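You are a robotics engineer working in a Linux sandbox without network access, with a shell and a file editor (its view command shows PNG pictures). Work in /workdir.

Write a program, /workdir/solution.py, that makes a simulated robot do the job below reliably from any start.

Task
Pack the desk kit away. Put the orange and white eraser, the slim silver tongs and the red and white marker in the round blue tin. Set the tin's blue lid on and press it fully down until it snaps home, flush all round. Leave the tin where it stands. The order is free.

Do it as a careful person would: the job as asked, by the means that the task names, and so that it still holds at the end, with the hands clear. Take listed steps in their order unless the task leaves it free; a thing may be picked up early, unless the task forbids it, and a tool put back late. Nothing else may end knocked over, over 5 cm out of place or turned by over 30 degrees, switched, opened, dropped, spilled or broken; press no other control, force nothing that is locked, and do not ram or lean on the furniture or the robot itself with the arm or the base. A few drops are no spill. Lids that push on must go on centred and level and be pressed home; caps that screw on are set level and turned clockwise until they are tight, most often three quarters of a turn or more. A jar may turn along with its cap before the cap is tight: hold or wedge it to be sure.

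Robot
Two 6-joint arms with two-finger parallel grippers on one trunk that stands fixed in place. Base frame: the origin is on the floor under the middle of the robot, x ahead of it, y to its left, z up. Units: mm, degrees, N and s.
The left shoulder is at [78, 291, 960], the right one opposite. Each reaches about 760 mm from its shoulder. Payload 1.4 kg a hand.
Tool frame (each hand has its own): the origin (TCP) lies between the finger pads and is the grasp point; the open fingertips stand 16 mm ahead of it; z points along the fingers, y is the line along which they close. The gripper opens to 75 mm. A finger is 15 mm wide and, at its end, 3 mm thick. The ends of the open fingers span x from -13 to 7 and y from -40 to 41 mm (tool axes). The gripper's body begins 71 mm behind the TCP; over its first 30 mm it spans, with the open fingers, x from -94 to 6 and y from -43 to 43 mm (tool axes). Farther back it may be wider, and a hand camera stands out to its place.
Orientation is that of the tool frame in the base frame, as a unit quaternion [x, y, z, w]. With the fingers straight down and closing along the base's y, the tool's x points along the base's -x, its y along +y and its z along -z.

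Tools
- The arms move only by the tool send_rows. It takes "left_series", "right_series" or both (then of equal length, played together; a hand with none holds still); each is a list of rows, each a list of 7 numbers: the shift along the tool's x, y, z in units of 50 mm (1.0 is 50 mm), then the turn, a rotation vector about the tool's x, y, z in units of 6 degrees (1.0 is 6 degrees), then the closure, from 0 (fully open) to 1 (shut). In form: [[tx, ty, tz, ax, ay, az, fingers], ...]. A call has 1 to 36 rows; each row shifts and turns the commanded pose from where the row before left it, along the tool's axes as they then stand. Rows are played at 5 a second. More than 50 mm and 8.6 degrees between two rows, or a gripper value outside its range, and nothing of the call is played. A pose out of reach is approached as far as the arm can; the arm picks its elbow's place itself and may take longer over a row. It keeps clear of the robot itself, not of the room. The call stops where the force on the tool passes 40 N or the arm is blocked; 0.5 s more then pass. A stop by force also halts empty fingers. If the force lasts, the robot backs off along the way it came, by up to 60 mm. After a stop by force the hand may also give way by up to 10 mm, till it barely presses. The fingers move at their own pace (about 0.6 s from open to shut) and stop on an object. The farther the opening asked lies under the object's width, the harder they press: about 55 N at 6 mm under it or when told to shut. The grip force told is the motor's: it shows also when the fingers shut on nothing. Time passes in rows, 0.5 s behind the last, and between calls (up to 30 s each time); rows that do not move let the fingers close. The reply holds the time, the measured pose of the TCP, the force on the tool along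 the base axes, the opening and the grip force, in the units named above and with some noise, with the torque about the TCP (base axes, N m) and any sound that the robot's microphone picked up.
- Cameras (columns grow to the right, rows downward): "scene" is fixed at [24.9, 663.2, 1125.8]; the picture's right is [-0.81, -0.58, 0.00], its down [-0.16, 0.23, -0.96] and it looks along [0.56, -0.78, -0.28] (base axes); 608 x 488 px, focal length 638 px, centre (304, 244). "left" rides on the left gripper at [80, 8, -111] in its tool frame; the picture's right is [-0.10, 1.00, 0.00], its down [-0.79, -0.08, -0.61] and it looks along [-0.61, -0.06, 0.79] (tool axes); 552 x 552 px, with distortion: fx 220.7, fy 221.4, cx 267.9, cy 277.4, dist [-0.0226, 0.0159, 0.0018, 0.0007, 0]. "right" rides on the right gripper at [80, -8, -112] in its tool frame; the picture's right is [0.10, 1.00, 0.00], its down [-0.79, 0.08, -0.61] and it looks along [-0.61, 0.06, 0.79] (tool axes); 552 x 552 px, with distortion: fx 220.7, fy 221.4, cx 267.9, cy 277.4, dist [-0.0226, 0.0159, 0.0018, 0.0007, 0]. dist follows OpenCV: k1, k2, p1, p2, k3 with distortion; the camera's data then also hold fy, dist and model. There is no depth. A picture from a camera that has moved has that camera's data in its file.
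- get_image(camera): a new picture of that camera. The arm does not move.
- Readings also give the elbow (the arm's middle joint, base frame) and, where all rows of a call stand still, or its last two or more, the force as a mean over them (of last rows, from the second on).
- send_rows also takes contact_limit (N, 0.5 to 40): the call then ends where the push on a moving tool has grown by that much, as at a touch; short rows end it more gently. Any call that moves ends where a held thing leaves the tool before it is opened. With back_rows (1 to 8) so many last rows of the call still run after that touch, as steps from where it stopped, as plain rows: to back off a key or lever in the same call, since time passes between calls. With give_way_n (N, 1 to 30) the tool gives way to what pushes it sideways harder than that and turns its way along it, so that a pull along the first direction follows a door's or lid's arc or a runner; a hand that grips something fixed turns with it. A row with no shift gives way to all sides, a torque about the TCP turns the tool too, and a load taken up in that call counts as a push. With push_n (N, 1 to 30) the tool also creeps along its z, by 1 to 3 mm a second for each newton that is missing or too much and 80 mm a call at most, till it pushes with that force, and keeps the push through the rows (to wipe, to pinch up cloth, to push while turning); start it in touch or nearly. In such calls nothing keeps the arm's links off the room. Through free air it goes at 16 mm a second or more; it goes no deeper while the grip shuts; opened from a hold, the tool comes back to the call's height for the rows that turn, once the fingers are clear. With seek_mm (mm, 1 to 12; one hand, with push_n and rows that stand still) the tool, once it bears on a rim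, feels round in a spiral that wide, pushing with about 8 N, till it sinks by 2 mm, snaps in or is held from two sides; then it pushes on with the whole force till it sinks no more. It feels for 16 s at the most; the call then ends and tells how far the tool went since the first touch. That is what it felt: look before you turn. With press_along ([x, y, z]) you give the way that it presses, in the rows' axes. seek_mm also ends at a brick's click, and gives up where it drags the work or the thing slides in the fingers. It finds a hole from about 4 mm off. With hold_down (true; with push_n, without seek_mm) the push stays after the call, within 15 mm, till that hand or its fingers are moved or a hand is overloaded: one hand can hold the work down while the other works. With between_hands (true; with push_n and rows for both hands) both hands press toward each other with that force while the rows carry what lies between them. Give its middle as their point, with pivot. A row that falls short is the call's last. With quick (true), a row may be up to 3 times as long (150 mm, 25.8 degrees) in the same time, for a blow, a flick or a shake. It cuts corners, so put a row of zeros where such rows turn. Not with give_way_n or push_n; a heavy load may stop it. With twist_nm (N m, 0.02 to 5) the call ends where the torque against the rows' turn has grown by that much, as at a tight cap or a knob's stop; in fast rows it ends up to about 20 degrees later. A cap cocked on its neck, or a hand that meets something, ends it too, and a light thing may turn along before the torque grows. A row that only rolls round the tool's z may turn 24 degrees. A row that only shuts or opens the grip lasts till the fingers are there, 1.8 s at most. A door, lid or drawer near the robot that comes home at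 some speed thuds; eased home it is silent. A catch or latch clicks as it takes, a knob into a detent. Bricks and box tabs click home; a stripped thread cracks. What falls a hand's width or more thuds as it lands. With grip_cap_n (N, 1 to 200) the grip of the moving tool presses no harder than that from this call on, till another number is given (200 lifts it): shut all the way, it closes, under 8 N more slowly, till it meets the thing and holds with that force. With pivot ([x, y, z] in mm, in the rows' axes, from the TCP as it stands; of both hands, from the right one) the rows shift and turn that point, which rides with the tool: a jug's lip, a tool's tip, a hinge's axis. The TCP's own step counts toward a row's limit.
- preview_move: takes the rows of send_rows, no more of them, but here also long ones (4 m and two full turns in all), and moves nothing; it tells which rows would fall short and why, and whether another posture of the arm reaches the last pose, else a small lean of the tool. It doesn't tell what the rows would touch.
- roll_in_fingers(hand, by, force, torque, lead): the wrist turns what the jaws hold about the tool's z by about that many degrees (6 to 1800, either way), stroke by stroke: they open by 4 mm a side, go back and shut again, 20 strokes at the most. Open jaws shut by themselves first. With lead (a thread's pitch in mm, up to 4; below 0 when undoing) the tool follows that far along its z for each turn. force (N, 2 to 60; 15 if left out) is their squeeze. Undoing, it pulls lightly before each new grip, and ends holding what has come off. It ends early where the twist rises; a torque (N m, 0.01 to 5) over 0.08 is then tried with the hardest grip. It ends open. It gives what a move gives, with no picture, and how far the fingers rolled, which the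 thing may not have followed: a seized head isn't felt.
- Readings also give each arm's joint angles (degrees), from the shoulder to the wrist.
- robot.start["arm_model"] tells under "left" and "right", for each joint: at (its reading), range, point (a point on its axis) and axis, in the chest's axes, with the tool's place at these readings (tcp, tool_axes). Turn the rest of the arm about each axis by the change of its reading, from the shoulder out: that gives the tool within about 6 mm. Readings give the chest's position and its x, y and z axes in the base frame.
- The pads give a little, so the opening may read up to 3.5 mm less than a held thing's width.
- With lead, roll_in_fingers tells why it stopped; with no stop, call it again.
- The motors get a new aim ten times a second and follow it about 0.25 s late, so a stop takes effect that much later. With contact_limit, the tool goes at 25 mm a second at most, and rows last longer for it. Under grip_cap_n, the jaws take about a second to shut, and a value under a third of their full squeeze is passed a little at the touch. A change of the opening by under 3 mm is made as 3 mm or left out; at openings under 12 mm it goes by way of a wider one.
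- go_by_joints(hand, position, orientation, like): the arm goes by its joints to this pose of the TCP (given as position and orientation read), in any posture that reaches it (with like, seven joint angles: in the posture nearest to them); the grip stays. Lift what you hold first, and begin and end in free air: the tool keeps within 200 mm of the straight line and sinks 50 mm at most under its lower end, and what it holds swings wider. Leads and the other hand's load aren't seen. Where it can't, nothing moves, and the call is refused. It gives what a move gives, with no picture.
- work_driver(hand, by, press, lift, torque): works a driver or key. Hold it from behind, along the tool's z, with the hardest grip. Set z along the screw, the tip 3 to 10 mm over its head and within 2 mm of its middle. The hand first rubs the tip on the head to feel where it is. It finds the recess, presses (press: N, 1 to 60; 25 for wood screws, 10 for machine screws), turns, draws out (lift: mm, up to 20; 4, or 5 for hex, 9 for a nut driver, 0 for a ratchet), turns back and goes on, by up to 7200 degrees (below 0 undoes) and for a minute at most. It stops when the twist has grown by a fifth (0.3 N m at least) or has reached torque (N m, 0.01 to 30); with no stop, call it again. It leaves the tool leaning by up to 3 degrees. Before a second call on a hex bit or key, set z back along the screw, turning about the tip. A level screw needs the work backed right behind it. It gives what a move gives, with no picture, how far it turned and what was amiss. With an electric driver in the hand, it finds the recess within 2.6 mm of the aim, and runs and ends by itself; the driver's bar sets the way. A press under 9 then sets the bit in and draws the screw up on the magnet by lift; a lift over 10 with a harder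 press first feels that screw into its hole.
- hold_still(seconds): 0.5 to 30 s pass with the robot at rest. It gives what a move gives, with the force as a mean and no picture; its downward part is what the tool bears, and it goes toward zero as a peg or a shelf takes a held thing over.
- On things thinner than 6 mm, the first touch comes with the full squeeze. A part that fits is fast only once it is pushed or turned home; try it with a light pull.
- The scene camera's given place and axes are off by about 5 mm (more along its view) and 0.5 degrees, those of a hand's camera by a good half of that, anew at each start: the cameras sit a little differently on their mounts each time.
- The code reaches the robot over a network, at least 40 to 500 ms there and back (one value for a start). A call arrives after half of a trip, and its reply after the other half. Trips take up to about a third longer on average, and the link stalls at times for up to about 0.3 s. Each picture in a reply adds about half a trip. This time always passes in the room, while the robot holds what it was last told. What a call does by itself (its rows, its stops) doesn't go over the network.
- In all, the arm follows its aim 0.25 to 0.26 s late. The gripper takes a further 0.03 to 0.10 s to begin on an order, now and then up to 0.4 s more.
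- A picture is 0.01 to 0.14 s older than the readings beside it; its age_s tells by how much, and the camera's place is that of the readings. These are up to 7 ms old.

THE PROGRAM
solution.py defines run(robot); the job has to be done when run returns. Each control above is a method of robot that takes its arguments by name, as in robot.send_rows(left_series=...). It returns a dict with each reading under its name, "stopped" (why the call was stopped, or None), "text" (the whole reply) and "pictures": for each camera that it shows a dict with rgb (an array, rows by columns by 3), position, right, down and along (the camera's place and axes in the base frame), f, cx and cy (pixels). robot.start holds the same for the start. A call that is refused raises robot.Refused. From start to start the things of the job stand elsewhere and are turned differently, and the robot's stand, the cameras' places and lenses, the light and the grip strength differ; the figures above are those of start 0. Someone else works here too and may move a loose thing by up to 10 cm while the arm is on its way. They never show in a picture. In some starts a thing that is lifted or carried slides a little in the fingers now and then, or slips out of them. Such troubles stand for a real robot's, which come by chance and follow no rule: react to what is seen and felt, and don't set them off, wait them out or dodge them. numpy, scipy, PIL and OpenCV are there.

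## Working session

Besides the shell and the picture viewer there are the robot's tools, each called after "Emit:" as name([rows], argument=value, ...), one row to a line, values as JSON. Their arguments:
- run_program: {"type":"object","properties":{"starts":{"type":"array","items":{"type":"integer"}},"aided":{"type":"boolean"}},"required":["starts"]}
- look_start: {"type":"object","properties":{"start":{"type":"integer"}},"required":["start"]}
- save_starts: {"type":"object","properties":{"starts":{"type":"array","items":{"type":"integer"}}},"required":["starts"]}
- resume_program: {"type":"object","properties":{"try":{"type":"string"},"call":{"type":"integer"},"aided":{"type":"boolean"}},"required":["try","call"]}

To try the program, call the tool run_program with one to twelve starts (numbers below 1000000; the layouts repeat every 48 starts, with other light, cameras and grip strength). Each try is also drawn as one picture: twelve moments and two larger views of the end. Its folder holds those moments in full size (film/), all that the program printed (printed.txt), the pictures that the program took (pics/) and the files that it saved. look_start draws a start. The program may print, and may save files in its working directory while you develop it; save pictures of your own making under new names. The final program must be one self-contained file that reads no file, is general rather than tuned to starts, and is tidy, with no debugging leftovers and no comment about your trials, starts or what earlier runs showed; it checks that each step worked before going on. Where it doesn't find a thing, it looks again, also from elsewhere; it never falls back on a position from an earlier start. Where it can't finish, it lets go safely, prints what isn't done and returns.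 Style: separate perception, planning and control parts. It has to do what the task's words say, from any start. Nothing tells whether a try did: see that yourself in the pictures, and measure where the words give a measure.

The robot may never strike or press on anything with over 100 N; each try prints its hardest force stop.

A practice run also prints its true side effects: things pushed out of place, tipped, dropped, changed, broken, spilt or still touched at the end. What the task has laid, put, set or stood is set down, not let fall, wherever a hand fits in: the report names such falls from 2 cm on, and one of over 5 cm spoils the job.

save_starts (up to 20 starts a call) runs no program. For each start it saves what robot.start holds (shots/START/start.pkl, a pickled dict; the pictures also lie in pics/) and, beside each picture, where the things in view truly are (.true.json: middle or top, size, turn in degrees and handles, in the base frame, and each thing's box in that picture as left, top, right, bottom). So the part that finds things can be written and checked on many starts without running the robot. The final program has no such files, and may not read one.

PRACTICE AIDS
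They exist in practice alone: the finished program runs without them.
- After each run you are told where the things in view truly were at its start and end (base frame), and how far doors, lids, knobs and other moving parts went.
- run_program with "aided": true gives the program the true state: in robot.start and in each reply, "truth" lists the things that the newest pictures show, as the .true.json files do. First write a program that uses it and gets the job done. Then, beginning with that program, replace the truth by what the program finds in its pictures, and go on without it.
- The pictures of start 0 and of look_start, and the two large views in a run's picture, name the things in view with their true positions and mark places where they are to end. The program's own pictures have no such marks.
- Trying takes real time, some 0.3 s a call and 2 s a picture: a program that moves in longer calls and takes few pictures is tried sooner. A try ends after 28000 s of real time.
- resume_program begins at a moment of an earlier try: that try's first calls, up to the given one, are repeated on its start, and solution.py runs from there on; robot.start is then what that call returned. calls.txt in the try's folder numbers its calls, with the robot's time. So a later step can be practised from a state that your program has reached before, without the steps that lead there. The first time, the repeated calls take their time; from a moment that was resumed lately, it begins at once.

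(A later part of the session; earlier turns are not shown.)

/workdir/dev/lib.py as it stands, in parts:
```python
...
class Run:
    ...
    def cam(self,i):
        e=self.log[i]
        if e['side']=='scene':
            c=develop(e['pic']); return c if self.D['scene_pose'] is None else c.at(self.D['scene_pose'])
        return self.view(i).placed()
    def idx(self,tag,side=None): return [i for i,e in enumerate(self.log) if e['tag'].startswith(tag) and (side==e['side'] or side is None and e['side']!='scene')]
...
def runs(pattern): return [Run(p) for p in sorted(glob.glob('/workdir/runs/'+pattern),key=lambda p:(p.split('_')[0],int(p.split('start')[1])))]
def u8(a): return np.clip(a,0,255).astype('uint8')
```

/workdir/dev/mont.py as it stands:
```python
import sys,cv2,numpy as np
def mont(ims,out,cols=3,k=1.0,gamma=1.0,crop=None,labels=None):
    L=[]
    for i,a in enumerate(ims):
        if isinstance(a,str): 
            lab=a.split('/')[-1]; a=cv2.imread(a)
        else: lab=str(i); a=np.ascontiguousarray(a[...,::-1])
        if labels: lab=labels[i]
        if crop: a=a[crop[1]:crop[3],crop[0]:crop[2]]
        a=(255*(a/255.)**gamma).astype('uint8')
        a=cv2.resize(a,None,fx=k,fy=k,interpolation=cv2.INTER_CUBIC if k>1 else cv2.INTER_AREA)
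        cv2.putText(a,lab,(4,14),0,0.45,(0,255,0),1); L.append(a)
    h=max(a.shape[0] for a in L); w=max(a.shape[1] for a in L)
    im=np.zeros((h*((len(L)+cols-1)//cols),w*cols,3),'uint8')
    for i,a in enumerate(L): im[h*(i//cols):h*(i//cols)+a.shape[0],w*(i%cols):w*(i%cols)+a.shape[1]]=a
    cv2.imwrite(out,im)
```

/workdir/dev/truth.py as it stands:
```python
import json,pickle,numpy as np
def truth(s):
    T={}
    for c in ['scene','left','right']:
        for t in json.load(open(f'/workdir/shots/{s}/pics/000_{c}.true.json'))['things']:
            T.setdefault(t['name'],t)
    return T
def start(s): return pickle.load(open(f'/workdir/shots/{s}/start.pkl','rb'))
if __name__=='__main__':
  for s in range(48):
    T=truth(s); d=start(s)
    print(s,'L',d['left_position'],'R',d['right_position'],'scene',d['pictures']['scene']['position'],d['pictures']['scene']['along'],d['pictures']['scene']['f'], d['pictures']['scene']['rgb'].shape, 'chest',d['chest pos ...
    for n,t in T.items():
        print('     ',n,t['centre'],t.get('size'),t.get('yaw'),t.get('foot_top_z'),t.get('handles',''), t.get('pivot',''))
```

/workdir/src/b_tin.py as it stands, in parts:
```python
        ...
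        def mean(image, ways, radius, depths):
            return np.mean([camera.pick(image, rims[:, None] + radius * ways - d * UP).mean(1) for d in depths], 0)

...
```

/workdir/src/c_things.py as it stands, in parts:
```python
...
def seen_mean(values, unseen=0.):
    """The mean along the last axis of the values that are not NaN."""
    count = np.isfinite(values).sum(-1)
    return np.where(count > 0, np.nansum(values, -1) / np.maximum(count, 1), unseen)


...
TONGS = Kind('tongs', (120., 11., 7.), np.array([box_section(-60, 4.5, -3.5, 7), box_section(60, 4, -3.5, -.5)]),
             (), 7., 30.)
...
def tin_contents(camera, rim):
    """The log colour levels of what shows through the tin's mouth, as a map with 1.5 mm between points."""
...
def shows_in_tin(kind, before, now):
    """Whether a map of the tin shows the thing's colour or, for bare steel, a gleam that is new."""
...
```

Emit:
run_program(starts=[96,97,98,101,104,105,106,107,108,131,136,143], aided=true)

```text
start 96: the program ran to its end; ended at 317 s after 219 calls; force stops 0; side effects: none; picture: runs/023_start96/film.png
truly, at the start (base frame, mm): eraser middle [448.0, -50.0, 731.0], turned 104.0 degrees; stamp tin middle [605.0, -50.0, 767.0], turned 180.0 degrees; stamp tongs middle [445.0, 165.0, 726.0], turned 86.0 degrees; marker pen middle [590.0, 200.0, 734.0], turned -67.0 degrees; lid middle [555.0, -290.0, 742.0], turned -180.0 degrees; stamp tongs leg middle [455.0, 164.0, 731.0], turned to -0.0 degrees (shut 0.0, open 4.0); hole punch lever middle [625.0, -40.0, 787.0], turned to -0.0 degrees (shut 0.0, open 16.0)
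truly, at the end (base frame, mm): eraser middle [606.0, -93.0, 773.0], turned -3.0 degrees; stamp tin middle [605.0, -50.0, 767.0], turned 180.0 degrees; stamp tongs middle [591.0, -78.0, 776.0], turned 86.0 degrees; marker pen middle [600.0, -106.0, 751.0], turned -7.0 degrees; lid middle [605.0, -50.0, 814.0], turned -156.0 degrees
truly, parts that move: stamp tongs leg turns from 0 (shut) to 4 (open) degrees: -0 at the start, -0 to 0.1 on the way, -0 at the end; hole punch lever turns from 0 (shut) to 16 (open) degrees: -0 at the start, -0 to -0 on the way, -0 at the end
undone []

start 97: the program ran to its end; ended at 410 s after 272 calls; force stops 0; side effects: none; picture: runs/023_start97/film.png
truly, at the start (base frame, mm): eraser middle [436.0, -134.0, 731.0], turned -95.0 degrees; stamp tin middle [570.0, -87.0, 767.0], turned 180.0 degrees; stamp tongs middle [433.0, 49.0, 726.0], turned -16.0 degrees; marker pen middle [628.0, 227.0, 734.0], turned -8.0 degrees; lid middle [520.0, -327.0, 742.0], turned 180.0 degrees; stamp tongs leg middle [430.0, 39.0, 731.0], turned to -0.0 degrees (shut 0.0, open 4.0); hole punch lever middle [590.0, -77.0, 787.0], turned to -0.0 degrees (shut 0.0, open 16.0); hole punch middle [590.0, -87.0, 748.0], turned 180.0 degrees
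truly, at the end (base frame, mm): eraser middle [598.0, -140.0, 761.0], turned 175.0 degrees; stamp tin middle [570.0, -87.0, 767.0], turned 180.0 degrees; stamp tongs middle [558.0, -121.0, 771.0], turned 178.0 degrees; marker pen middle [564.0, -145.0, 748.0], turned -7.0 degrees; lid middle [570.0, -87.0, 813.0], turned -153.0 degrees; stamp tongs leg middle [568.0, -126.0, 772.0], turned to -0.0 degrees (shut 0.0, open 4.0); hole punch lever middle [590.0, -76.0, 787.0], turned to -0.0 degrees (shut 0.0, open 16.0)
truly, parts that move: stamp tongs leg turns from 0 (shut) to 4 (open) degrees: -0 at the start, -0 to 0.4 on the way, -0 at the end; hole punch lever turns from 0 (shut) to 16 (open) degrees: -0 at the start, -0 to -0 on the way, -0 at the end
tongs: it does not show in the tin
undone []

start 98: the program ran to its end; ended at 349 s after 226 calls; force stops 0; side effects: none; picture: runs/023_start98/film.png
truly, at the start (base frame, mm): eraser middle [428.0, -22.0, 731.0], turned 123.0 degrees; stamp tin middle [570.0, 25.0, 767.0], turned 180.0 degrees; stamp tongs middle [474.0, 175.0, 726.0], turned 69.0 degrees; marker pen middle [652.0, 208.0, 734.0], turned 8.0 degrees; lid middle [520.0, -215.0, 742.0], turned 180.0 degrees; stamp tongs leg middle [484.0, 171.0, 731.0], turned to -0.0 degrees (shut 0.0, open 4.0); hole punch lever middle [590.0, 35.0, 787.0], turned to -0.0 degrees (shut 0.0, open 16.0); hole punch middle [590.0, 25.0, 748.0], turned 180.0 degrees
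truly, at the end (base frame, mm): stamp tin middle [570.0, 25.0, 767.0], turned 180.0 degrees; lid middle [570.0, 25.0, 814.0], turned -158.0 degrees
truly, parts that move: stamp tongs leg turns from 0 (shut) to 4 (open) degrees: -0 at the start, -0 to -0 on the way, -0 at the end; hole punch lever turns from 0 (shut) to 16 (open) degrees: -0 at the start, -0 to -0 on the way, -0 at the end
undone []

start 101: the program ran to its end; ended at 390 s after 224 calls; force stops 0; side effects: none; picture: runs/023_start101/film.png
truly, at the start (base frame, mm): eraser middle [287.0, 308.0, 731.0], turned -30.0 degrees; stamp tin middle [392.0, 414.0, 767.0], turned -135.0 degrees; stamp tongs middle [190.0, 465.0, 726.0], turned 45.0 degrees; marker pen middle [333.0, 644.0, 734.0], turned 17.0 degrees; lid middle [527.0, 209.0, 742.0], turned -135.0 degrees; hole punch lever middle [399.0, 435.0, 787.0], turned to -0.0 degrees (shut 0.0, open 16.0); stamp tongs leg middle [197.0, 458.0, 731.0], turned to -0.0 degrees (shut 0.0, open 4.0); hole punch middle [407.0, 428.0, 748.0], turned -135.0 degrees
truly, at the end (base frame, mm): eraser middle [405.0, 353.0, 762.0], turned 49.0 degrees; stamp tin middle [392.0, 414.0, 767.0], turned -135.0 degrees; stamp tongs middle [190.0, 465.0, 726.0], turned 45.0 degrees; marker pen middle [435.0, 376.0, 750.0], turned 49.0 degrees; lid middle [527.0, 209.0, 742.0], turned -135.0 degrees; hole punch lever middle [399.0, 435.0, 787.0], turned to -0.0 degrees (shut 0.0, open 16.0); stamp tongs leg middle [197.0, 458.0, 731.0], turned to -0.0 degrees (shut 0.0, open 4.0); hole punch middle [407.0, 428.0, 748.0], turned -135.0 degrees
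truly, parts that move: hole punch lever turns from 0 (shut) to 16 (open) degrees: -0 at the start, -0 to -0 on the way, -0 at the end; stamp tongs leg turns from 0 (shut) to 4 (open) degrees: -0 at the start, -0 to -0 on the way, -0 at the end
tongs: the left hand did not get to its place
tongs: the left hand did not get to its place
tongs: the left hand did not get to its place
tongs: the left hand did not get to its place
tongs: the left hand did not get to its place
tongs: the left hand did not get to its place
undone ['the tongs is not in the tin', 'the lid is not home']

start 104: the program ran to its end; ended at 335 s after 223 calls; force stops 0; side effects: none; picture: runs/023_start104/film.png
truly, at the start (base frame, mm): eraser middle [437.0, -114.0, 731.0], turned 66.0 degrees; stamp tin middle [570.0, -82.0, 767.0], turned 180.0 degrees; stamp tongs middle [482.0, 176.0, 726.0], turned -83.0 degrees; marker pen middle [570.0, 218.0, 734.0], turned 85.0 degrees; lid middle [520.0, -322.0, 742.0], turned 180.0 degrees; stamp tongs leg middle [472.0, 174.0, 731.0], turned to -0.0 degrees (shut 0.0, open 4.0); hole punch lever middle [590.0, -72.0, 787.0], turned to -0.0 degrees (shut 0.0, open 16.0); hole punch middle [590.0, -82.0, 748.0], turned 180.0 degrees
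truly, at the end (base frame, mm): eraser middle [603.0, -153.0, 755.0], turned 26.0 degrees; stamp tin middle [570.0, -82.0, 767.0], turned 180.0 degrees; stamp tongs middle [582.0, -125.0, 768.0], turned -93.0 degrees; marker pen middle [571.0, -139.0, 753.0], turned -180.0 degrees; lid middle [570.0, -82.0, 813.0], turned -153.0 degrees; stamp tongs leg middle [572.0, -125.0, 773.0], turned to -0.0 degrees (shut 0.0, open 4.0)
truly, parts that move: stamp tongs leg turns from 0 (shut) to 4 (open) degrees: -0 at the start, -0 to 0.2 on the way, -0 at the end; hole punch lever turns from 0 (shut) to 16 (open) degrees: -0 at the start, -0 to -0 on the way, -0 at the end
undone []

start 105: the program ran to its end; ended at 439 s after 274 calls; force stops 0; side effects: none; picture: runs/023_start105/film.png
truly, at the start (base frame, mm): eraser middle [431.0, -77.0, 731.0], turned 92.0 degrees; stamp tin middle [570.0, -82.0, 767.0], turned 180.0 degrees; stamp tongs middle [615.0, 56.0, 726.0], turned -74.0 degrees; marker pen middle [522.0, 250.0, 734.0], turned -143.0 degrees; lid middle [520.0, -322.0, 742.0], turned 180.0 degrees; hole punch lever middle [590.0, -72.0, 787.0], turned to -0.0 degrees (shut 0.0, open 16.0); hole punch middle [590.0, -82.0, 748.0], turned 180.0 degrees; stamp tongs leg middle [605.0, 53.0, 731.0], turned to -0.0 degrees (shut 0.0, open 4.0)
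truly, at the end (base frame, mm): eraser middle [573.0, -154.0, 755.0], turned 157.0 degrees; stamp tin middle [570.0, -82.0, 767.0], turned 180.0 degrees; stamp tongs middle [568.0, -125.0, 768.0], turned -95.0 degrees; marker pen middle [572.0, -140.0, 752.0], turned -178.0 degrees; lid middle [570.0, -82.0, 814.0], turned -154.0 degrees; stamp tongs leg middle [557.0, -124.0, 773.0], turned to -0.0 degrees (shut 0.0, open 4.0)
truly, parts that move: hole punch lever turns from 0 (shut) to 16 (open) degrees: -0 at the start, -0 to -0 on the way, -0 at the end; stamp tongs leg turns from 0 (shut) to 4 (open) degrees: -0 at the start, -0 to 2 on the way, -0 at the end
tongs: the fingers did not close on it
undone []

start 106: the program ran to its end; ended at 378 s after 233 calls; force stops 1, the hardest at 40 N; side effects: none; picture: runs/023_start106/film.png
truly, at the start (base frame, mm): eraser middle [415.0, -111.0, 731.0], turned -108.0 degrees; stamp tin middle [605.0, 50.0, 767.0], turned 180.0 degrees; stamp tongs middle [448.0, 213.0, 726.0], turned 77.0 degrees; marker pen middle [668.0, 286.0, 734.0], turned 174.0 degrees; lid middle [555.0, -190.0, 742.0], turned 180.0 degrees; stamp tongs leg middle [458.0, 210.0, 731.0], turned to -0.0 degrees (shut 0.0, open 4.0); hole punch lever middle [625.0, 60.0, 787.0], turned to -0.0 degrees (shut 0.0, open 16.0); hole punch middle [625.0, 50.0, 748.0], turned 180.0 degrees
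truly, at the end (base frame, mm): stamp tin middle [605.0, 50.0, 767.0], turned 180.0 degrees; lid middle [605.0, 50.0, 814.0], turned -159.0 degrees
truly, parts that move: stamp tongs leg turns from 0 (shut) to 4 (open) degrees: -0 at the start, -0 to -0 on the way, -0 at the end; hole punch lever turns from 0 (shut) to 16 (open) degrees: -0 at the start, -0 to -0 on the way, -0 at the end
undone []

start 107: the program ran to its end; ended at 415 s after 285 calls; force stops 1, the hardest at 40 N; side effects: none; picture: runs/023_start107/film.png
truly, at the start (base frame, mm): eraser middle [428.0, 105.0, 731.0], turned 107.0 degrees; stamp tin middle [570.0, 68.0, 767.0], turned 180.0 degrees; stamp tongs middle [502.0, 238.0, 726.0], turned -155.0 degrees; marker pen middle [693.0, 260.0, 734.0], turned 11.0 degrees; lid middle [520.0, -172.0, 742.0], turned 180.0 degrees; stamp tongs leg middle [498.0, 247.0, 731.0], turned to -0.0 degrees (shut 0.0, open 4.0); hole punch lever middle [590.0, 78.0, 787.0], turned to -0.0 degrees (shut 0.0, open 16.0); hole punch middle [590.0, 68.0, 748.0], turned 180.0 degrees
truly, at the end (base frame, mm): stamp tin middle [570.0, 68.0, 767.0], turned 180.0 degrees; lid middle [570.0, 68.0, 813.0], turned -159.0 degrees
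truly, parts that move: stamp tongs leg turns from 0 (shut) to 4 (open) degrees: -0 at the start, -0 to 0.1 on the way, -0 at the end; hole punch lever turns from 0 (shut) to 16 (open) degrees: -0 at the start, -0 to -0 on the way, -0 at the end
tongs: it does not show in the tin
undone []

start 108: the program ran to its end; ended at 350 s after 238 calls; force stops 0; side effects: none; picture: runs/023_start108/film.png
truly, at the start (base frame, mm): eraser middle [426.0, 2.0, 731.0], turned 174.0 degrees; stamp tin middle [570.0, 67.0, 767.0], turned 180.0 degrees; stamp tongs middle [412.0, 174.0, 726.0], turned -9.0 degrees; marker pen middle [562.0, 280.0, 734.0], turned -173.0 degrees; lid middle [520.0, -173.0, 742.0], turned 180.0 degrees; stamp tongs leg middle [410.0, 164.0, 731.0], turned to -0.0 degrees (shut 0.0, open 4.0); hole punch lever middle [590.0, 77.0, 787.0], turned to -0.0 degrees (shut 0.0, open 16.0); hole punch middle [590.0, 67.0, 748.0], turned 180.0 degrees
truly, at the end (base frame, mm): stamp tin middle [570.0, 67.0, 767.0], turned 180.0 degrees; lid middle [570.0, 67.0, 813.0], turned -159.0 degrees
truly, parts that move: stamp tongs leg turns from 0 (shut) to 4 (open) degrees: -0 at the start, -0 to 0.1 on the way, -0 at the end; hole punch lever turns from 0 (shut) to 16 (open) degrees: -0 at the start, -0 to -0 on the way, -0 at the end
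marker: the fingers did not close on it
undone []

start 131: the program ran to its end; ended at 501 s after 274 calls; force stops 0; side effects: none; picture: runs/023_start131/film.png
truly, at the start (base frame, mm): eraser middle [510.0, -171.0, 731.0], turned -148.0 degrees; stamp tin middle [709.0, 0.0, 767.0], turned 180.0 degrees; stamp tongs middle [632.0, 273.0, 726.0], turned 95.0 degrees; marker pen middle [707.0, 164.0, 734.0], turned -147.0 degrees; lid middle [659.0, -240.0, 742.0], turned 180.0 degrees
truly, at the end (base frame, mm): eraser middle [711.0, -80.0, 740.0], turned -175.0 degrees; stamp tin middle [709.0, 0.0, 767.0], turned 180.0 degrees; stamp tongs middle [689.0, -48.0, 763.0], turned 73.0 degrees; marker pen middle [705.0, -58.0, 752.0], turned 175.0 degrees; lid middle [709.0, 0.0, 814.0], turned -161.0 degrees
truly, parts that move: hole punch lever turns from 0 (shut) to 16 (open) degrees: -0 at the start, -0 to -0 on the way, -0 at the end; stamp tongs leg turns from 0 (shut) to 4 (open) degrees: -0 at the start, -0 to 0.1 on the way, -0 at the end
tongs: it does not show in the tin
undone []

start 136: the program ran to its end; ended at 362 s after 215 calls; force stops 0; side effects: none; picture: runs/023_start136/film.png
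truly, at the start (base frame, mm): eraser middle [589.0, -101.0, 731.0], turned -86.0 degrees; stamp tin middle [717.0, -50.0, 767.0], turned 180.0 degrees; stamp tongs middle [518.0, 199.0, 726.0], turned -143.0 degrees; marker pen middle [720.0, 185.0, 734.0], turned -156.0 degrees; lid middle [667.0, -290.0, 742.0], turned 180.0 degrees; stamp tongs leg middle [512.0, 207.0, 731.0], turned to -0.0 degrees (shut 0.0, open 4.0)
truly, at the end (base frame, mm): eraser middle [715.0, -125.0, 740.0], turned 180.0 degrees; stamp tin middle [717.0, -50.0, 767.0], turned 180.0 degrees; stamp tongs middle [691.0, -110.0, 762.0], turned -116.0 degrees; marker pen middle [719.0, -108.0, 752.0], turned -178.0 degrees; lid middle [717.0, -50.0, 814.0], turned -160.0 degrees
truly, parts that move: stamp tongs leg turns from 0 (shut) to 4 (open) degrees: -0 at the start, -0 to 1.1 on the way, -0 at the end; hole punch lever turns from 0 (shut) to 16 (open) degrees: -0 at the start, -0 to -0 on the way, -0 at the end
undone []

start 143: the program ran to its end; ended at 310 s after 210 calls; force stops 0; side effects: none; picture: runs/023_start143/film.png
truly, at the start (base frame, mm): eraser middle [476.0, 28.0, 731.0], turned -1.0 degrees; stamp tin middle [676.0, 0.0, 767.0], turned 180.0 degrees; stamp tongs middle [559.0, 83.0, 726.0], turned 0.0 degrees; marker pen middle [729.0, 196.0, 734.0], turned -113.0 degrees; lid middle [626.0, -240.0, 742.0], turned -180.0 degrees; stamp tongs leg middle [559.0, 73.0, 731.0], turned to -0.0 degrees (shut 0.0, open 4.0)
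truly, at the end (base frame, mm): stamp tin middle [676.0, 0.0, 767.0], turned 180.0 degrees; lid middle [676.0, 0.0, 814.0], turned -160.0 degrees
truly, parts that move: stamp tongs leg turns from 0 (shut) to 4 (open) degrees: -0 at the start, -0 to 0.2 on the way, -0 at the end; hole punch lever turns from 0 (shut) to 16 (open) degrees: -0 at the start, -0 to -0 on the way, -0 at the end
undone []
```

```bash
cd /workdir; for s in 106 107; do echo == $s; grep -B6 -A4 '!!' runs/023_start$s/log.txt | sed -e 's/true-model(out,left,up)//; s/array(//g' | cut -c1-200; done; echo == 101; grep -A14 -m1 "hover tongs\|seen in tin" runs/023_start101/log.txt >/dev/null; tail -32 runs/023_start101/log.txt | head -18 | sed -e 's/array(//g' | cut -c1-260
```

```text
== 106
[255 #151]    inside marker pen [  3.  -38.1 -34. ] yaw -180.0 tilt 0 [767.0, 785.0] (seen)
[255 #151]    inside eraser [  0.1 -33.  -21. ] yaw -170.0 tilt 19 [778.0, 800.0] (seen)
[255 #152] tin [0.1 0.3 0. ]
[255 #152] plan left 0.49 Grasp(crosswise=False, lean=[40.]), along=[4.6]), roll=[0.3]), skew=[-1.2]), side=[0.8]), margin=[13.3]))
[263 #156] recheck 0.77 (np.float64(0.79), [-0.8,  0.2]), np.float64(0.2)) (np.float64(0.79), [-0.9,  0.2]), np.float64(0.2))
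[263 #156]    truth hover: true-prior [1.  2.2] true-seen [0.1 2.3]
[268 #158]    !! ['stopped in row 4 (left hand): the force on the tool passed its limit at 40 N (the readings are from after the stop); the commanded pose is now the measured one']
[268 #158] down [0.8 0.4 1.7]
[270 #160] shut 6.8 [0.6 0.1 1.7]
[272 #162]    truth held tongs  [ 1.4 -1.7  1.8] tilt 0 model tilt 0.89 z [774.0, 777.0]
[272 #162] release 0.19 air 0.0 [  6.1 -37.1 -33.4]
[283 #168] lower -6.0 [ -6.9   5.2 -17.9]
[283 #169]    truth set tongs  [1.4 2.1 3.9] tilt 7 model tilt 7.37 z [794.0, 810.0]
[285 #170]    !! ["left hand out of reach, approached as far as the arm can: row 1 (row 1: the arm can't take that pose from this posture; short by 0.0 mm and 5.0 degrees)"]
[300 #179]    seen in tin True
[300 #179]    inside marker pen [ -6.5 -57.8 -60. ] yaw 173.0 tilt 22 [726.0, 774.0] (seen)
[300 #179]    inside eraser [  3.9 -42.1 -37. ] yaw 180.0 tilt 0 [767.0, 779.0] (seen)
[300 #179]    inside stamp tongs [  9.  -39.2 -30. ] yaw 92.0 tilt 0 [779.0, 781.0] (seen)
--
[335 #205] hook [-1.4  0.2  0.4]
[336 #206] hook [0.4 1.3 3.4]
[338 #208] level [0.7 0.7 4.8]
[339 #209] level [0.2 1.1 1.3]
[340 #210] level [-0.5  0.5 -2.5]
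[340 #211]    truth level lid  [-1.3 -0.5  0.8] tilt 0 model tilt 0.21 z [797.0, 831.0] rel tin [1. 0.] tin moved [0. 0.]
[342 #212]    !! ['heard: snap']
[345 #215] press 4 True [ -4.    0.3 -20.5]
[347 #217] press 7 True [ -3.6   1.7 -19.1]
[370 #231] locate lid 0.73 [602.   44.8 798.5]
[370 #231]    lid seen locate lid true-seen [-0.8 -0.  -2.1] tilt 0 seen tilt 0.29 z [797.0, 831.0] rel tin [0. 0.]
== 107
[131 #87] release 0.22 air 0.0 [  2.5 -37.7 -27.5]
[141 #93] lower -6.0 [ 1.1 -0.3  0.2]
[142 #94] lower 2.0 [ 0.6 -0.6 -2.2]
[143 #95] lower 10.0 [-2.5  1.1 -8.6]
[144 #96] lower 18.0 [ -5.8   2.8 -14.9]
[144 #97]    truth set marker  [-2.1 -3.8  0.3] tilt 10 model tilt 8.23 z [765.0, 796.0]
[145 #98]    !! ["left hand out of reach, approached as far as the arm can: row 1 (row 1: the arm can't take that pose from this posture; short by 0.0 mm and 3.0 degrees)"]
[159 #107]    seen in tin True
[159 #107]    inside marker pen [  3.9 -41.1 -34. ] yaw 0.0 tilt 0 [767.0, 785.0] (seen)
[159 #108] tin [-0.1 -0.   0. ]
[159 #108] plan left 0.46 Grasp(crosswise=False, lean=[34.8]), along=[-4.4]), roll=[3.7]), skew=[-1.]), side=[0.9]), margin=[11.9]))
[170 #112] recheck 0.16 (np.float64(0.42), [-0. , -2.9]), np.float64(-1.1))
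[170 #112]    truth hover: true-prior [-2.6  0.7] true-seen None
[177 #118] locate eraser 0.87 [426.3 102.3 731. ]
[177 #118] plan left 0.48 Grasp(crosswise=False, lean=[37.]), along=[-0.8]), roll=[3.5]), skew=[-2.2]), side=[0.7]), margin=[10.9]))
[189 #122] recheck 0.26 (np.float64(0.44), [-0.5, -0.3]), np.float64(-0.3))
[189 #122]    truth hover: true-prior [-0.6  0. ] true-seen None
[194 #128]    !! ['stopped in row 2 (left hand): the force on the tool passed its limit at 40 N (the readings are from after the stop); the commanded pose is now the measured one']
[194 #128] down [-1.8  0.3  1.8]
[196 #130] shut 20.8 [0.3 1.4 1.9]
[198 #132]    truth held eraser  [-0.1  0.6  1.7] tilt 1 model tilt 3.87 z [774.0, 786.0]
[198 #132] release 0.19 air 0.0 [-15.6 -36.6 -27.5]
--
[377 #258] level [0.6 0.8 2.9]
[377 #259] level [0.3 0.6 0.1]
[378 #260] level [-1.1 -0.  -4. ]
[378 #261]    truth level lid  [-1.1  0.  -1.1] tilt 0 model tilt 0.2 z [797.0, 831.0] rel tin [1. 0.] tin moved [0. 0.]
[382 #265] press 4 False [  1.3   1.7 -20.6]
[384 #267] press 7 False [  2.5   1.  -19.3]
[385 #268]    !! ['heard: snap']
[386 #269] press 10 True [  3.3   0.7 -17.3]
[406 #283] locate lid 0.92 [568.5  64.7 796. ]
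[406 #283]    lid seen locate lid true-seen [-0.4  0.3 -2.3] tilt 0 seen tilt 0.37 z [796.0, 830.0] rel tin [0. 0.]
== 101
[278 #164] locate tongs 0.87 [193.9 469.3 726.3]
[278 #164] plan left 0.32 Grasp(crosswise=False, lean=[15.2]), along=[-10.6]), roll=[0.6]), skew=[2.2]), side=[-0.6]), margin=[12.6]))
[287 #166]    !! ["left hand out of reach, approached as far as the arm can: row 11 (row 11: the arm would meet the robot's body; short by 16.0 mm and 0.0 degrees)"]
[289 #167]    !! ["left hand out of reach, approached as far as the arm can: row 7 (row 7: the arm would meet the robot's body; short by 12.0 mm and 0.0 degrees)"]
[290 #169] recheck 0.77 (np.float64(0.76), [-2.5,  1.6]), np.float64(0.2)) (np.float64(0.76), [-2.5,  1.6]), np.float64(0.2))
[290 #169]    truth hover: true-prior [-2.5  1.6] true-seen [-5.5  1. ]
[292 #170]    !! ["left hand out of reach, approached as far as the arm can: row 1 (row 1: the arm would meet the robot's body; short by 11.0 mm and 1.0 degrees)"]
[292 #170] TROUBLE tongs the left hand did not get to its place
[307 #180] locate tongs 0.87 [193.7 469.6 726.3]
[307 #180] plan left 0.34 Grasp(crosswise=False, lean=[15.1]), along=[-10.1]), roll=[0.7]), skew=[4.]), side=[-0.4]), margin=[10.7]))
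[316 #182]    !! ["left hand out of reach, approached as far as the arm can: row 12 (row 12: the arm would meet the robot's body; short by 13.0 mm and 0.0 degrees)"]
[318 #183]    !! ["left hand out of reach, approached as far as the arm can: row 7 (row 7: the arm would meet the robot's body; short by 11.0 mm and 0.0 degrees)"]
[319 #185] recheck 0.77 (np.float64(0.76), [-2. ,  1.3]), np.float64(0.6)) (np.float64(0.76), [-2. ,  1.3]), np.float64(0.6))
[319 #185]    truth hover: true-prior [-2.8  1.7] true-seen [-5.1  1.2]
[321 #186]    !! ["left hand out of reach, approached as far as the arm can: row 1 (row 1: the arm would meet the robot's body; short by 10.0 mm and 1.0 degrees)"]
[321 #186] TROUBLE tongs the left hand did not get to its place
[336 #196] locate tongs 0.87 [194.3 469.  726.3]
[336 #196] plan left 0.32 Grasp(crosswise=False, lean=[15.5]), along=[-13.1]), roll=[0.1]), skew=[2.8]), side=[-0.6]), margin=[13.7]))
```

```bash
cd /workdir && for s in 105 108; do echo == $s; grep -B7 -A7 'TROUBLE' runs/023_start$s/log.txt | sed -e 's/true-model(out,left,up)//; s/array(//g' | cut -c1-220; done; grep -h "press" runs/023_*/log.txt | cut -c1-60 | tr '\n' ';'
```

```text
== 105
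[237 #139] tin [-0.2  0.7  0. ]
[237 #139] plan left 2.69 Grasp(crosswise=False, lean=[41.6]), along=[30.]), roll=[-3.2]), skew=[-21.7]), side=[-0.3]), margin=[8.6]))
[237 #139] plan right 7.59 Grasp(crosswise=False, lean=[46.5]), along=[-28.7]), roll=[-6.8]), skew=[-17.1]), side=[-0.5]), margin=[4.]))
[246 #143] recheck 0.77 (np.float64(0.66), [1.8, 2.7]), np.float64(0.1)) (np.float64(0.66), [1.8, 2.7]), np.float64(0.1))
[246 #143]    truth hover: true-prior [-0.5  1.3] true-seen [-3.  -0.8]
[251 #145] down [-2.6  1.1  2. ]
[254 #147] shut 0.0 [-7.   0.5 -0.6]
[254 #147] TROUBLE tongs the fingers did not close on it
[269 #157] locate tongs 0.86 [614.2  53.4 730.6]
[269 #157] plan left 1.63 Grasp(crosswise=False, lean=[42.]), along=[16.5]), roll=[-3.2]), skew=[-13.6]), side=[-0.4]), margin=[9.]))
[269 #157] plan right 2.88 Grasp(crosswise=False, lean=[45.2]), along=[-29.3]), roll=[-3.1]), skew=[-8.]), side=[-0.8]), margin=[7.3]))
[279 #161] recheck 0.77 (np.float64(0.66), [1.1, 1.9]), np.float64(-0.2)) (np.float64(0.66), [1.1, 1.9]), np.float64(-0.2))
[279 #161]    truth hover: true-prior [-0.9  1.5] true-seen [-2.2 -0.2]
[284 #163] down [-0.8  1.2  2.7]
[286 #165] shut 6.7 [-1.6  1.4  2.2]
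== 108
[86 #67] found eraser 0.93
[86 #67] found tongs 0.86
[109 #76] plan left 0.64 Grasp(crosswise=False, lean=[33.]), along=[15.5]), roll=[6.]), skew=[2.6]), side=[0.4]), margin=[12.1]))
[117 #80] recheck 0.0 (np.float64(0.47), [ 6.4, -3.1]), np.float64(2.6))
[117 #80]    truth hover: true-prior [72.9  8.9] true-seen [78.9  5. ]
[122 #84] down [0.4 0.5 0.2]
[124 #86] shut 0.0 [0.  1.7 1.4]
[124 #86] TROUBLE marker the fingers did not close on it
[138 #96] locate marker 0.87 [492.9 264.9 735. ]
[138 #96] plan left 0.67 Grasp(crosswise=False, lean=[31.7]), along=[22.8]), roll=[-2.8]), skew=[-1.1]), side=[0.8]), margin=[11.6]))
[146 #100] recheck 0.77 (np.float64(0.64), [1.1, 0.1]), np.float64(-0.9)) (np.float64(0.64), [1.1, 0.1]), np.float64(-0.8))
[146 #100]    truth hover: true-prior [-1.2  1.6] true-seen [-0.1  1.6]
[150 #103] down [ 4.3 -0.   1. ]
[152 #105] shut 15.4 [1.8 0.3 0.5]
[154 #107]    truth held marker  [ 3.3 -1.2 -0.2] tilt 0 model tilt 0.3 z [774.0, 792.0]
[313 #207] press 4 True [  3.7   0.5 -19.7];[314 #209] press 7 True [  4.7   0.7 -18.2];[416 #258] press 4 True [  1.7   1.1 -22.4];[419 #260] press 7 True [  1.8   0.9 -21.3];[345 #215] press 4 True [ -4.    0.3 -20.5];[347 #217] press 7 True [ -3.6   1.7 -19.1];[382 #265] press 4 False [  1.3   1.7 -20.6];[384 #267] press 7 False [  2.5   1.  -19.3];[386 #269] press 10 True [  3.3   0.7 -17.3];[318 #218] press 4 False [ -0.2  -0.3 -21.8];[320 #220] press 7 False [  0.9   0.1 -19.9];[322 #222] press 10 True [  1.1   0.3 -18. ];[475 #258] press 4 True [  3.6   4.7 -17.2];[478 #260] press 7 True [  2.1   2.  -20.5];[338 #199] press 4 True [ -3.5  -0.7 -18.3];[340 #201] press 7 True [ -4.2  -1.1 -16.3];[280 #192] press 4 True [  1.6   0.1 -20.5];[282 #194] press 7 True [  1.6  -0.3 -19.3];[296 #203] press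 4 True [ -0.1   1.1 -21.3];[298 #205] press 7 True [  0.2   0.9 -20.2];[389 #256] press 4 True [  4.4  -0.3 -19.8];[391 #258] press 7 True [  5.3  -0.2 -18.2];[319 #208] press 4 True [  1.7   0.1 -21.1];[321 #210] press 7 True [  2.    0.5 -20.2];
```

```bash
cd /workdir && grep -c "out of reach" runs/023_*/log.txt | tr '\n' ' '; grep -h -B2 "from this posture" runs/023_*/log.txt | grep -v '^--' | cut -c1-150 | head -40; sed -n 93,102p runs/023_start107/calls.txt | cut -c1-400; cat > dev/t76.py <<'E'
exec(open('/workdir/dev/lib.py').read())
ims=[];labs=[]
for R in runs(sys.argv[1]):
    out=[]
    for a,b in zip(R.idx('inside eraser')[-2:],R.idx('inside tongs')[:2]):
        A,B=tin_contents(R.cam(a),R.rim),tin_contents(R.cam(b),R.rim)
        gain=B.mean(2)-cv2.dilate(np.nan_to_num(A.mean(2),nan=9.),np.ones((5,5),np.uint8))-seen_mean((B-A).ravel())
        out.append(shows_in_tin(TONGS,A,B))
        ims+=[u8(np.nan_to_num(x-2.6)*85) for x in (A,B)]+[u8(np.dstack([np.nan_to_num(gain)*400]*3))]; labs+=[str(R.s),'','']
    print(R.name,out)
mont(ims,'pics/t76.png',12,1.2,labels=labs)
E
python3 dev/t76.py '023_*'
```

```text
runs/023_start101/log.txt:18 runs/023_start104/log.txt:2 runs/023_start105/log.txt:0 runs/023_start106/log.txt:1 runs/023_start107/log.txt:1 runs/023_start108/log.txt:0 runs/023_start131/log.txt:0 runs/023_start136/log.txt:0 runs/023_start143/log.txt:0 runs/023_start96/log.txt:0 runs/023_start97/log.txt:3 runs/023_start98/log.txt:0 [202 #128] lower 10.0 [ -8.2  -1.2 -11.5]
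[202 #129]    truth set eraser true-model(out,left,up) [ 0.  -2.4 -0.9] tilt 4 model tilt 5.75 z [775.0, 790.0]
[204 #130]    !! ["right hand out of reach, approached as far as the arm can: row 1 (row 1: the arm can't take that pose from this posture; short by 0
[308 #202] level [ 1.9 -0.3 -2.6]
[308 #203]    truth level lid true-model(out,left,up) [-0.8 -1.2 -1.2] tilt 0 model tilt 2.18 z [796.0, 830.0] rel tin [0. 0.] tin moved [0. 0.]
[310 #204]    !! ["right hand out of reach, approached as far as the arm can: row 1 (row 1: the arm can't take that pose from this posture; short by 0
[283 #168] lower -6.0 [ -6.9   5.2 -17.9]
[283 #169]    truth set tongs true-model(out,left,up) [1.4 2.1 3.9] tilt 7 model tilt 7.37 z [794.0, 810.0]
[285 #170]    !! ["left hand out of reach, approached as far as the arm can: row 1 (row 1: the arm can't take that pose from this posture; short by 0.
[144 #96] lower 18.0 [ -5.8   2.8 -14.9]
[144 #97]    truth set marker true-model(out,left,up) [-2.1 -3.8  0.3] tilt 10 model tilt 8.23 z [765.0, 796.0]
[145 #98]    !! ["left hand out of reach, approached as far as the arm can: row 1 (row 1: the arm can't take that pose from this posture; short by 0.0
[195 #123] lower 2.0 [ -8.   -3.  -12.6]
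[195 #124]    truth set eraser true-model(out,left,up) [-0.4 -1.1  1.1] tilt 9 model tilt 10.23 z [785.0, 801.0]
[196 #125]    !! ["right hand out of reach, approached as far as the arm can: row 1 (row 1: the arm can't take that pose from this posture; short by 0
[385 #251] level [ 2.3 -0.3 -3. ]
[385 #252]    truth level lid true-model(out,left,up) [-0.2 -1.1 -0.9] tilt 0 model tilt 2.07 z [796.0, 830.0] rel tin [0. 0.] tin moved [0. 0.]
[386 #253]    !! ["right hand out of reach, approached as far as the arm can: row 1 (row 1: the arm can't take that pose from this posture; short by 0
[389 #256] press 4 True [  4.4  -0.3 -19.8]
[391 #258] press 7 True [  5.3  -0.2 -18.2]
[393 #260]    !! ["right hand out of reach, approached as far as the arm can: row 1 (row 1: the arm can't take that pose from this posture; short by 0
93 140.7 s send_rows
94 141.7 s send_rows
95 142.6 s send_rows
96 143.6 s send_rows
97 143.7 s get_image
98 145.1 s send_rows
99 145.9 s send_rows
100 148.2 s send_rows
101 149.8 s send_rows
102 152.8 s send_rows
023_start96 [np.True_, np.True_]
023_start97 [np.False_, np.False_]
023_start98 [np.False_, np.True_]
023_start101 []
023_start104 [np.True_, np.True_]
023_start105 [np.True_, np.True_]
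023_start106 [np.True_, np.True_]
023_start107 [np.False_, np.False_]
023_start108 [np.True_, np.True_]
023_start131 [np.False_, np.False_]
023_start136 [np.True_, np.True_]
023_start143 [np.True_, np.True_]
```

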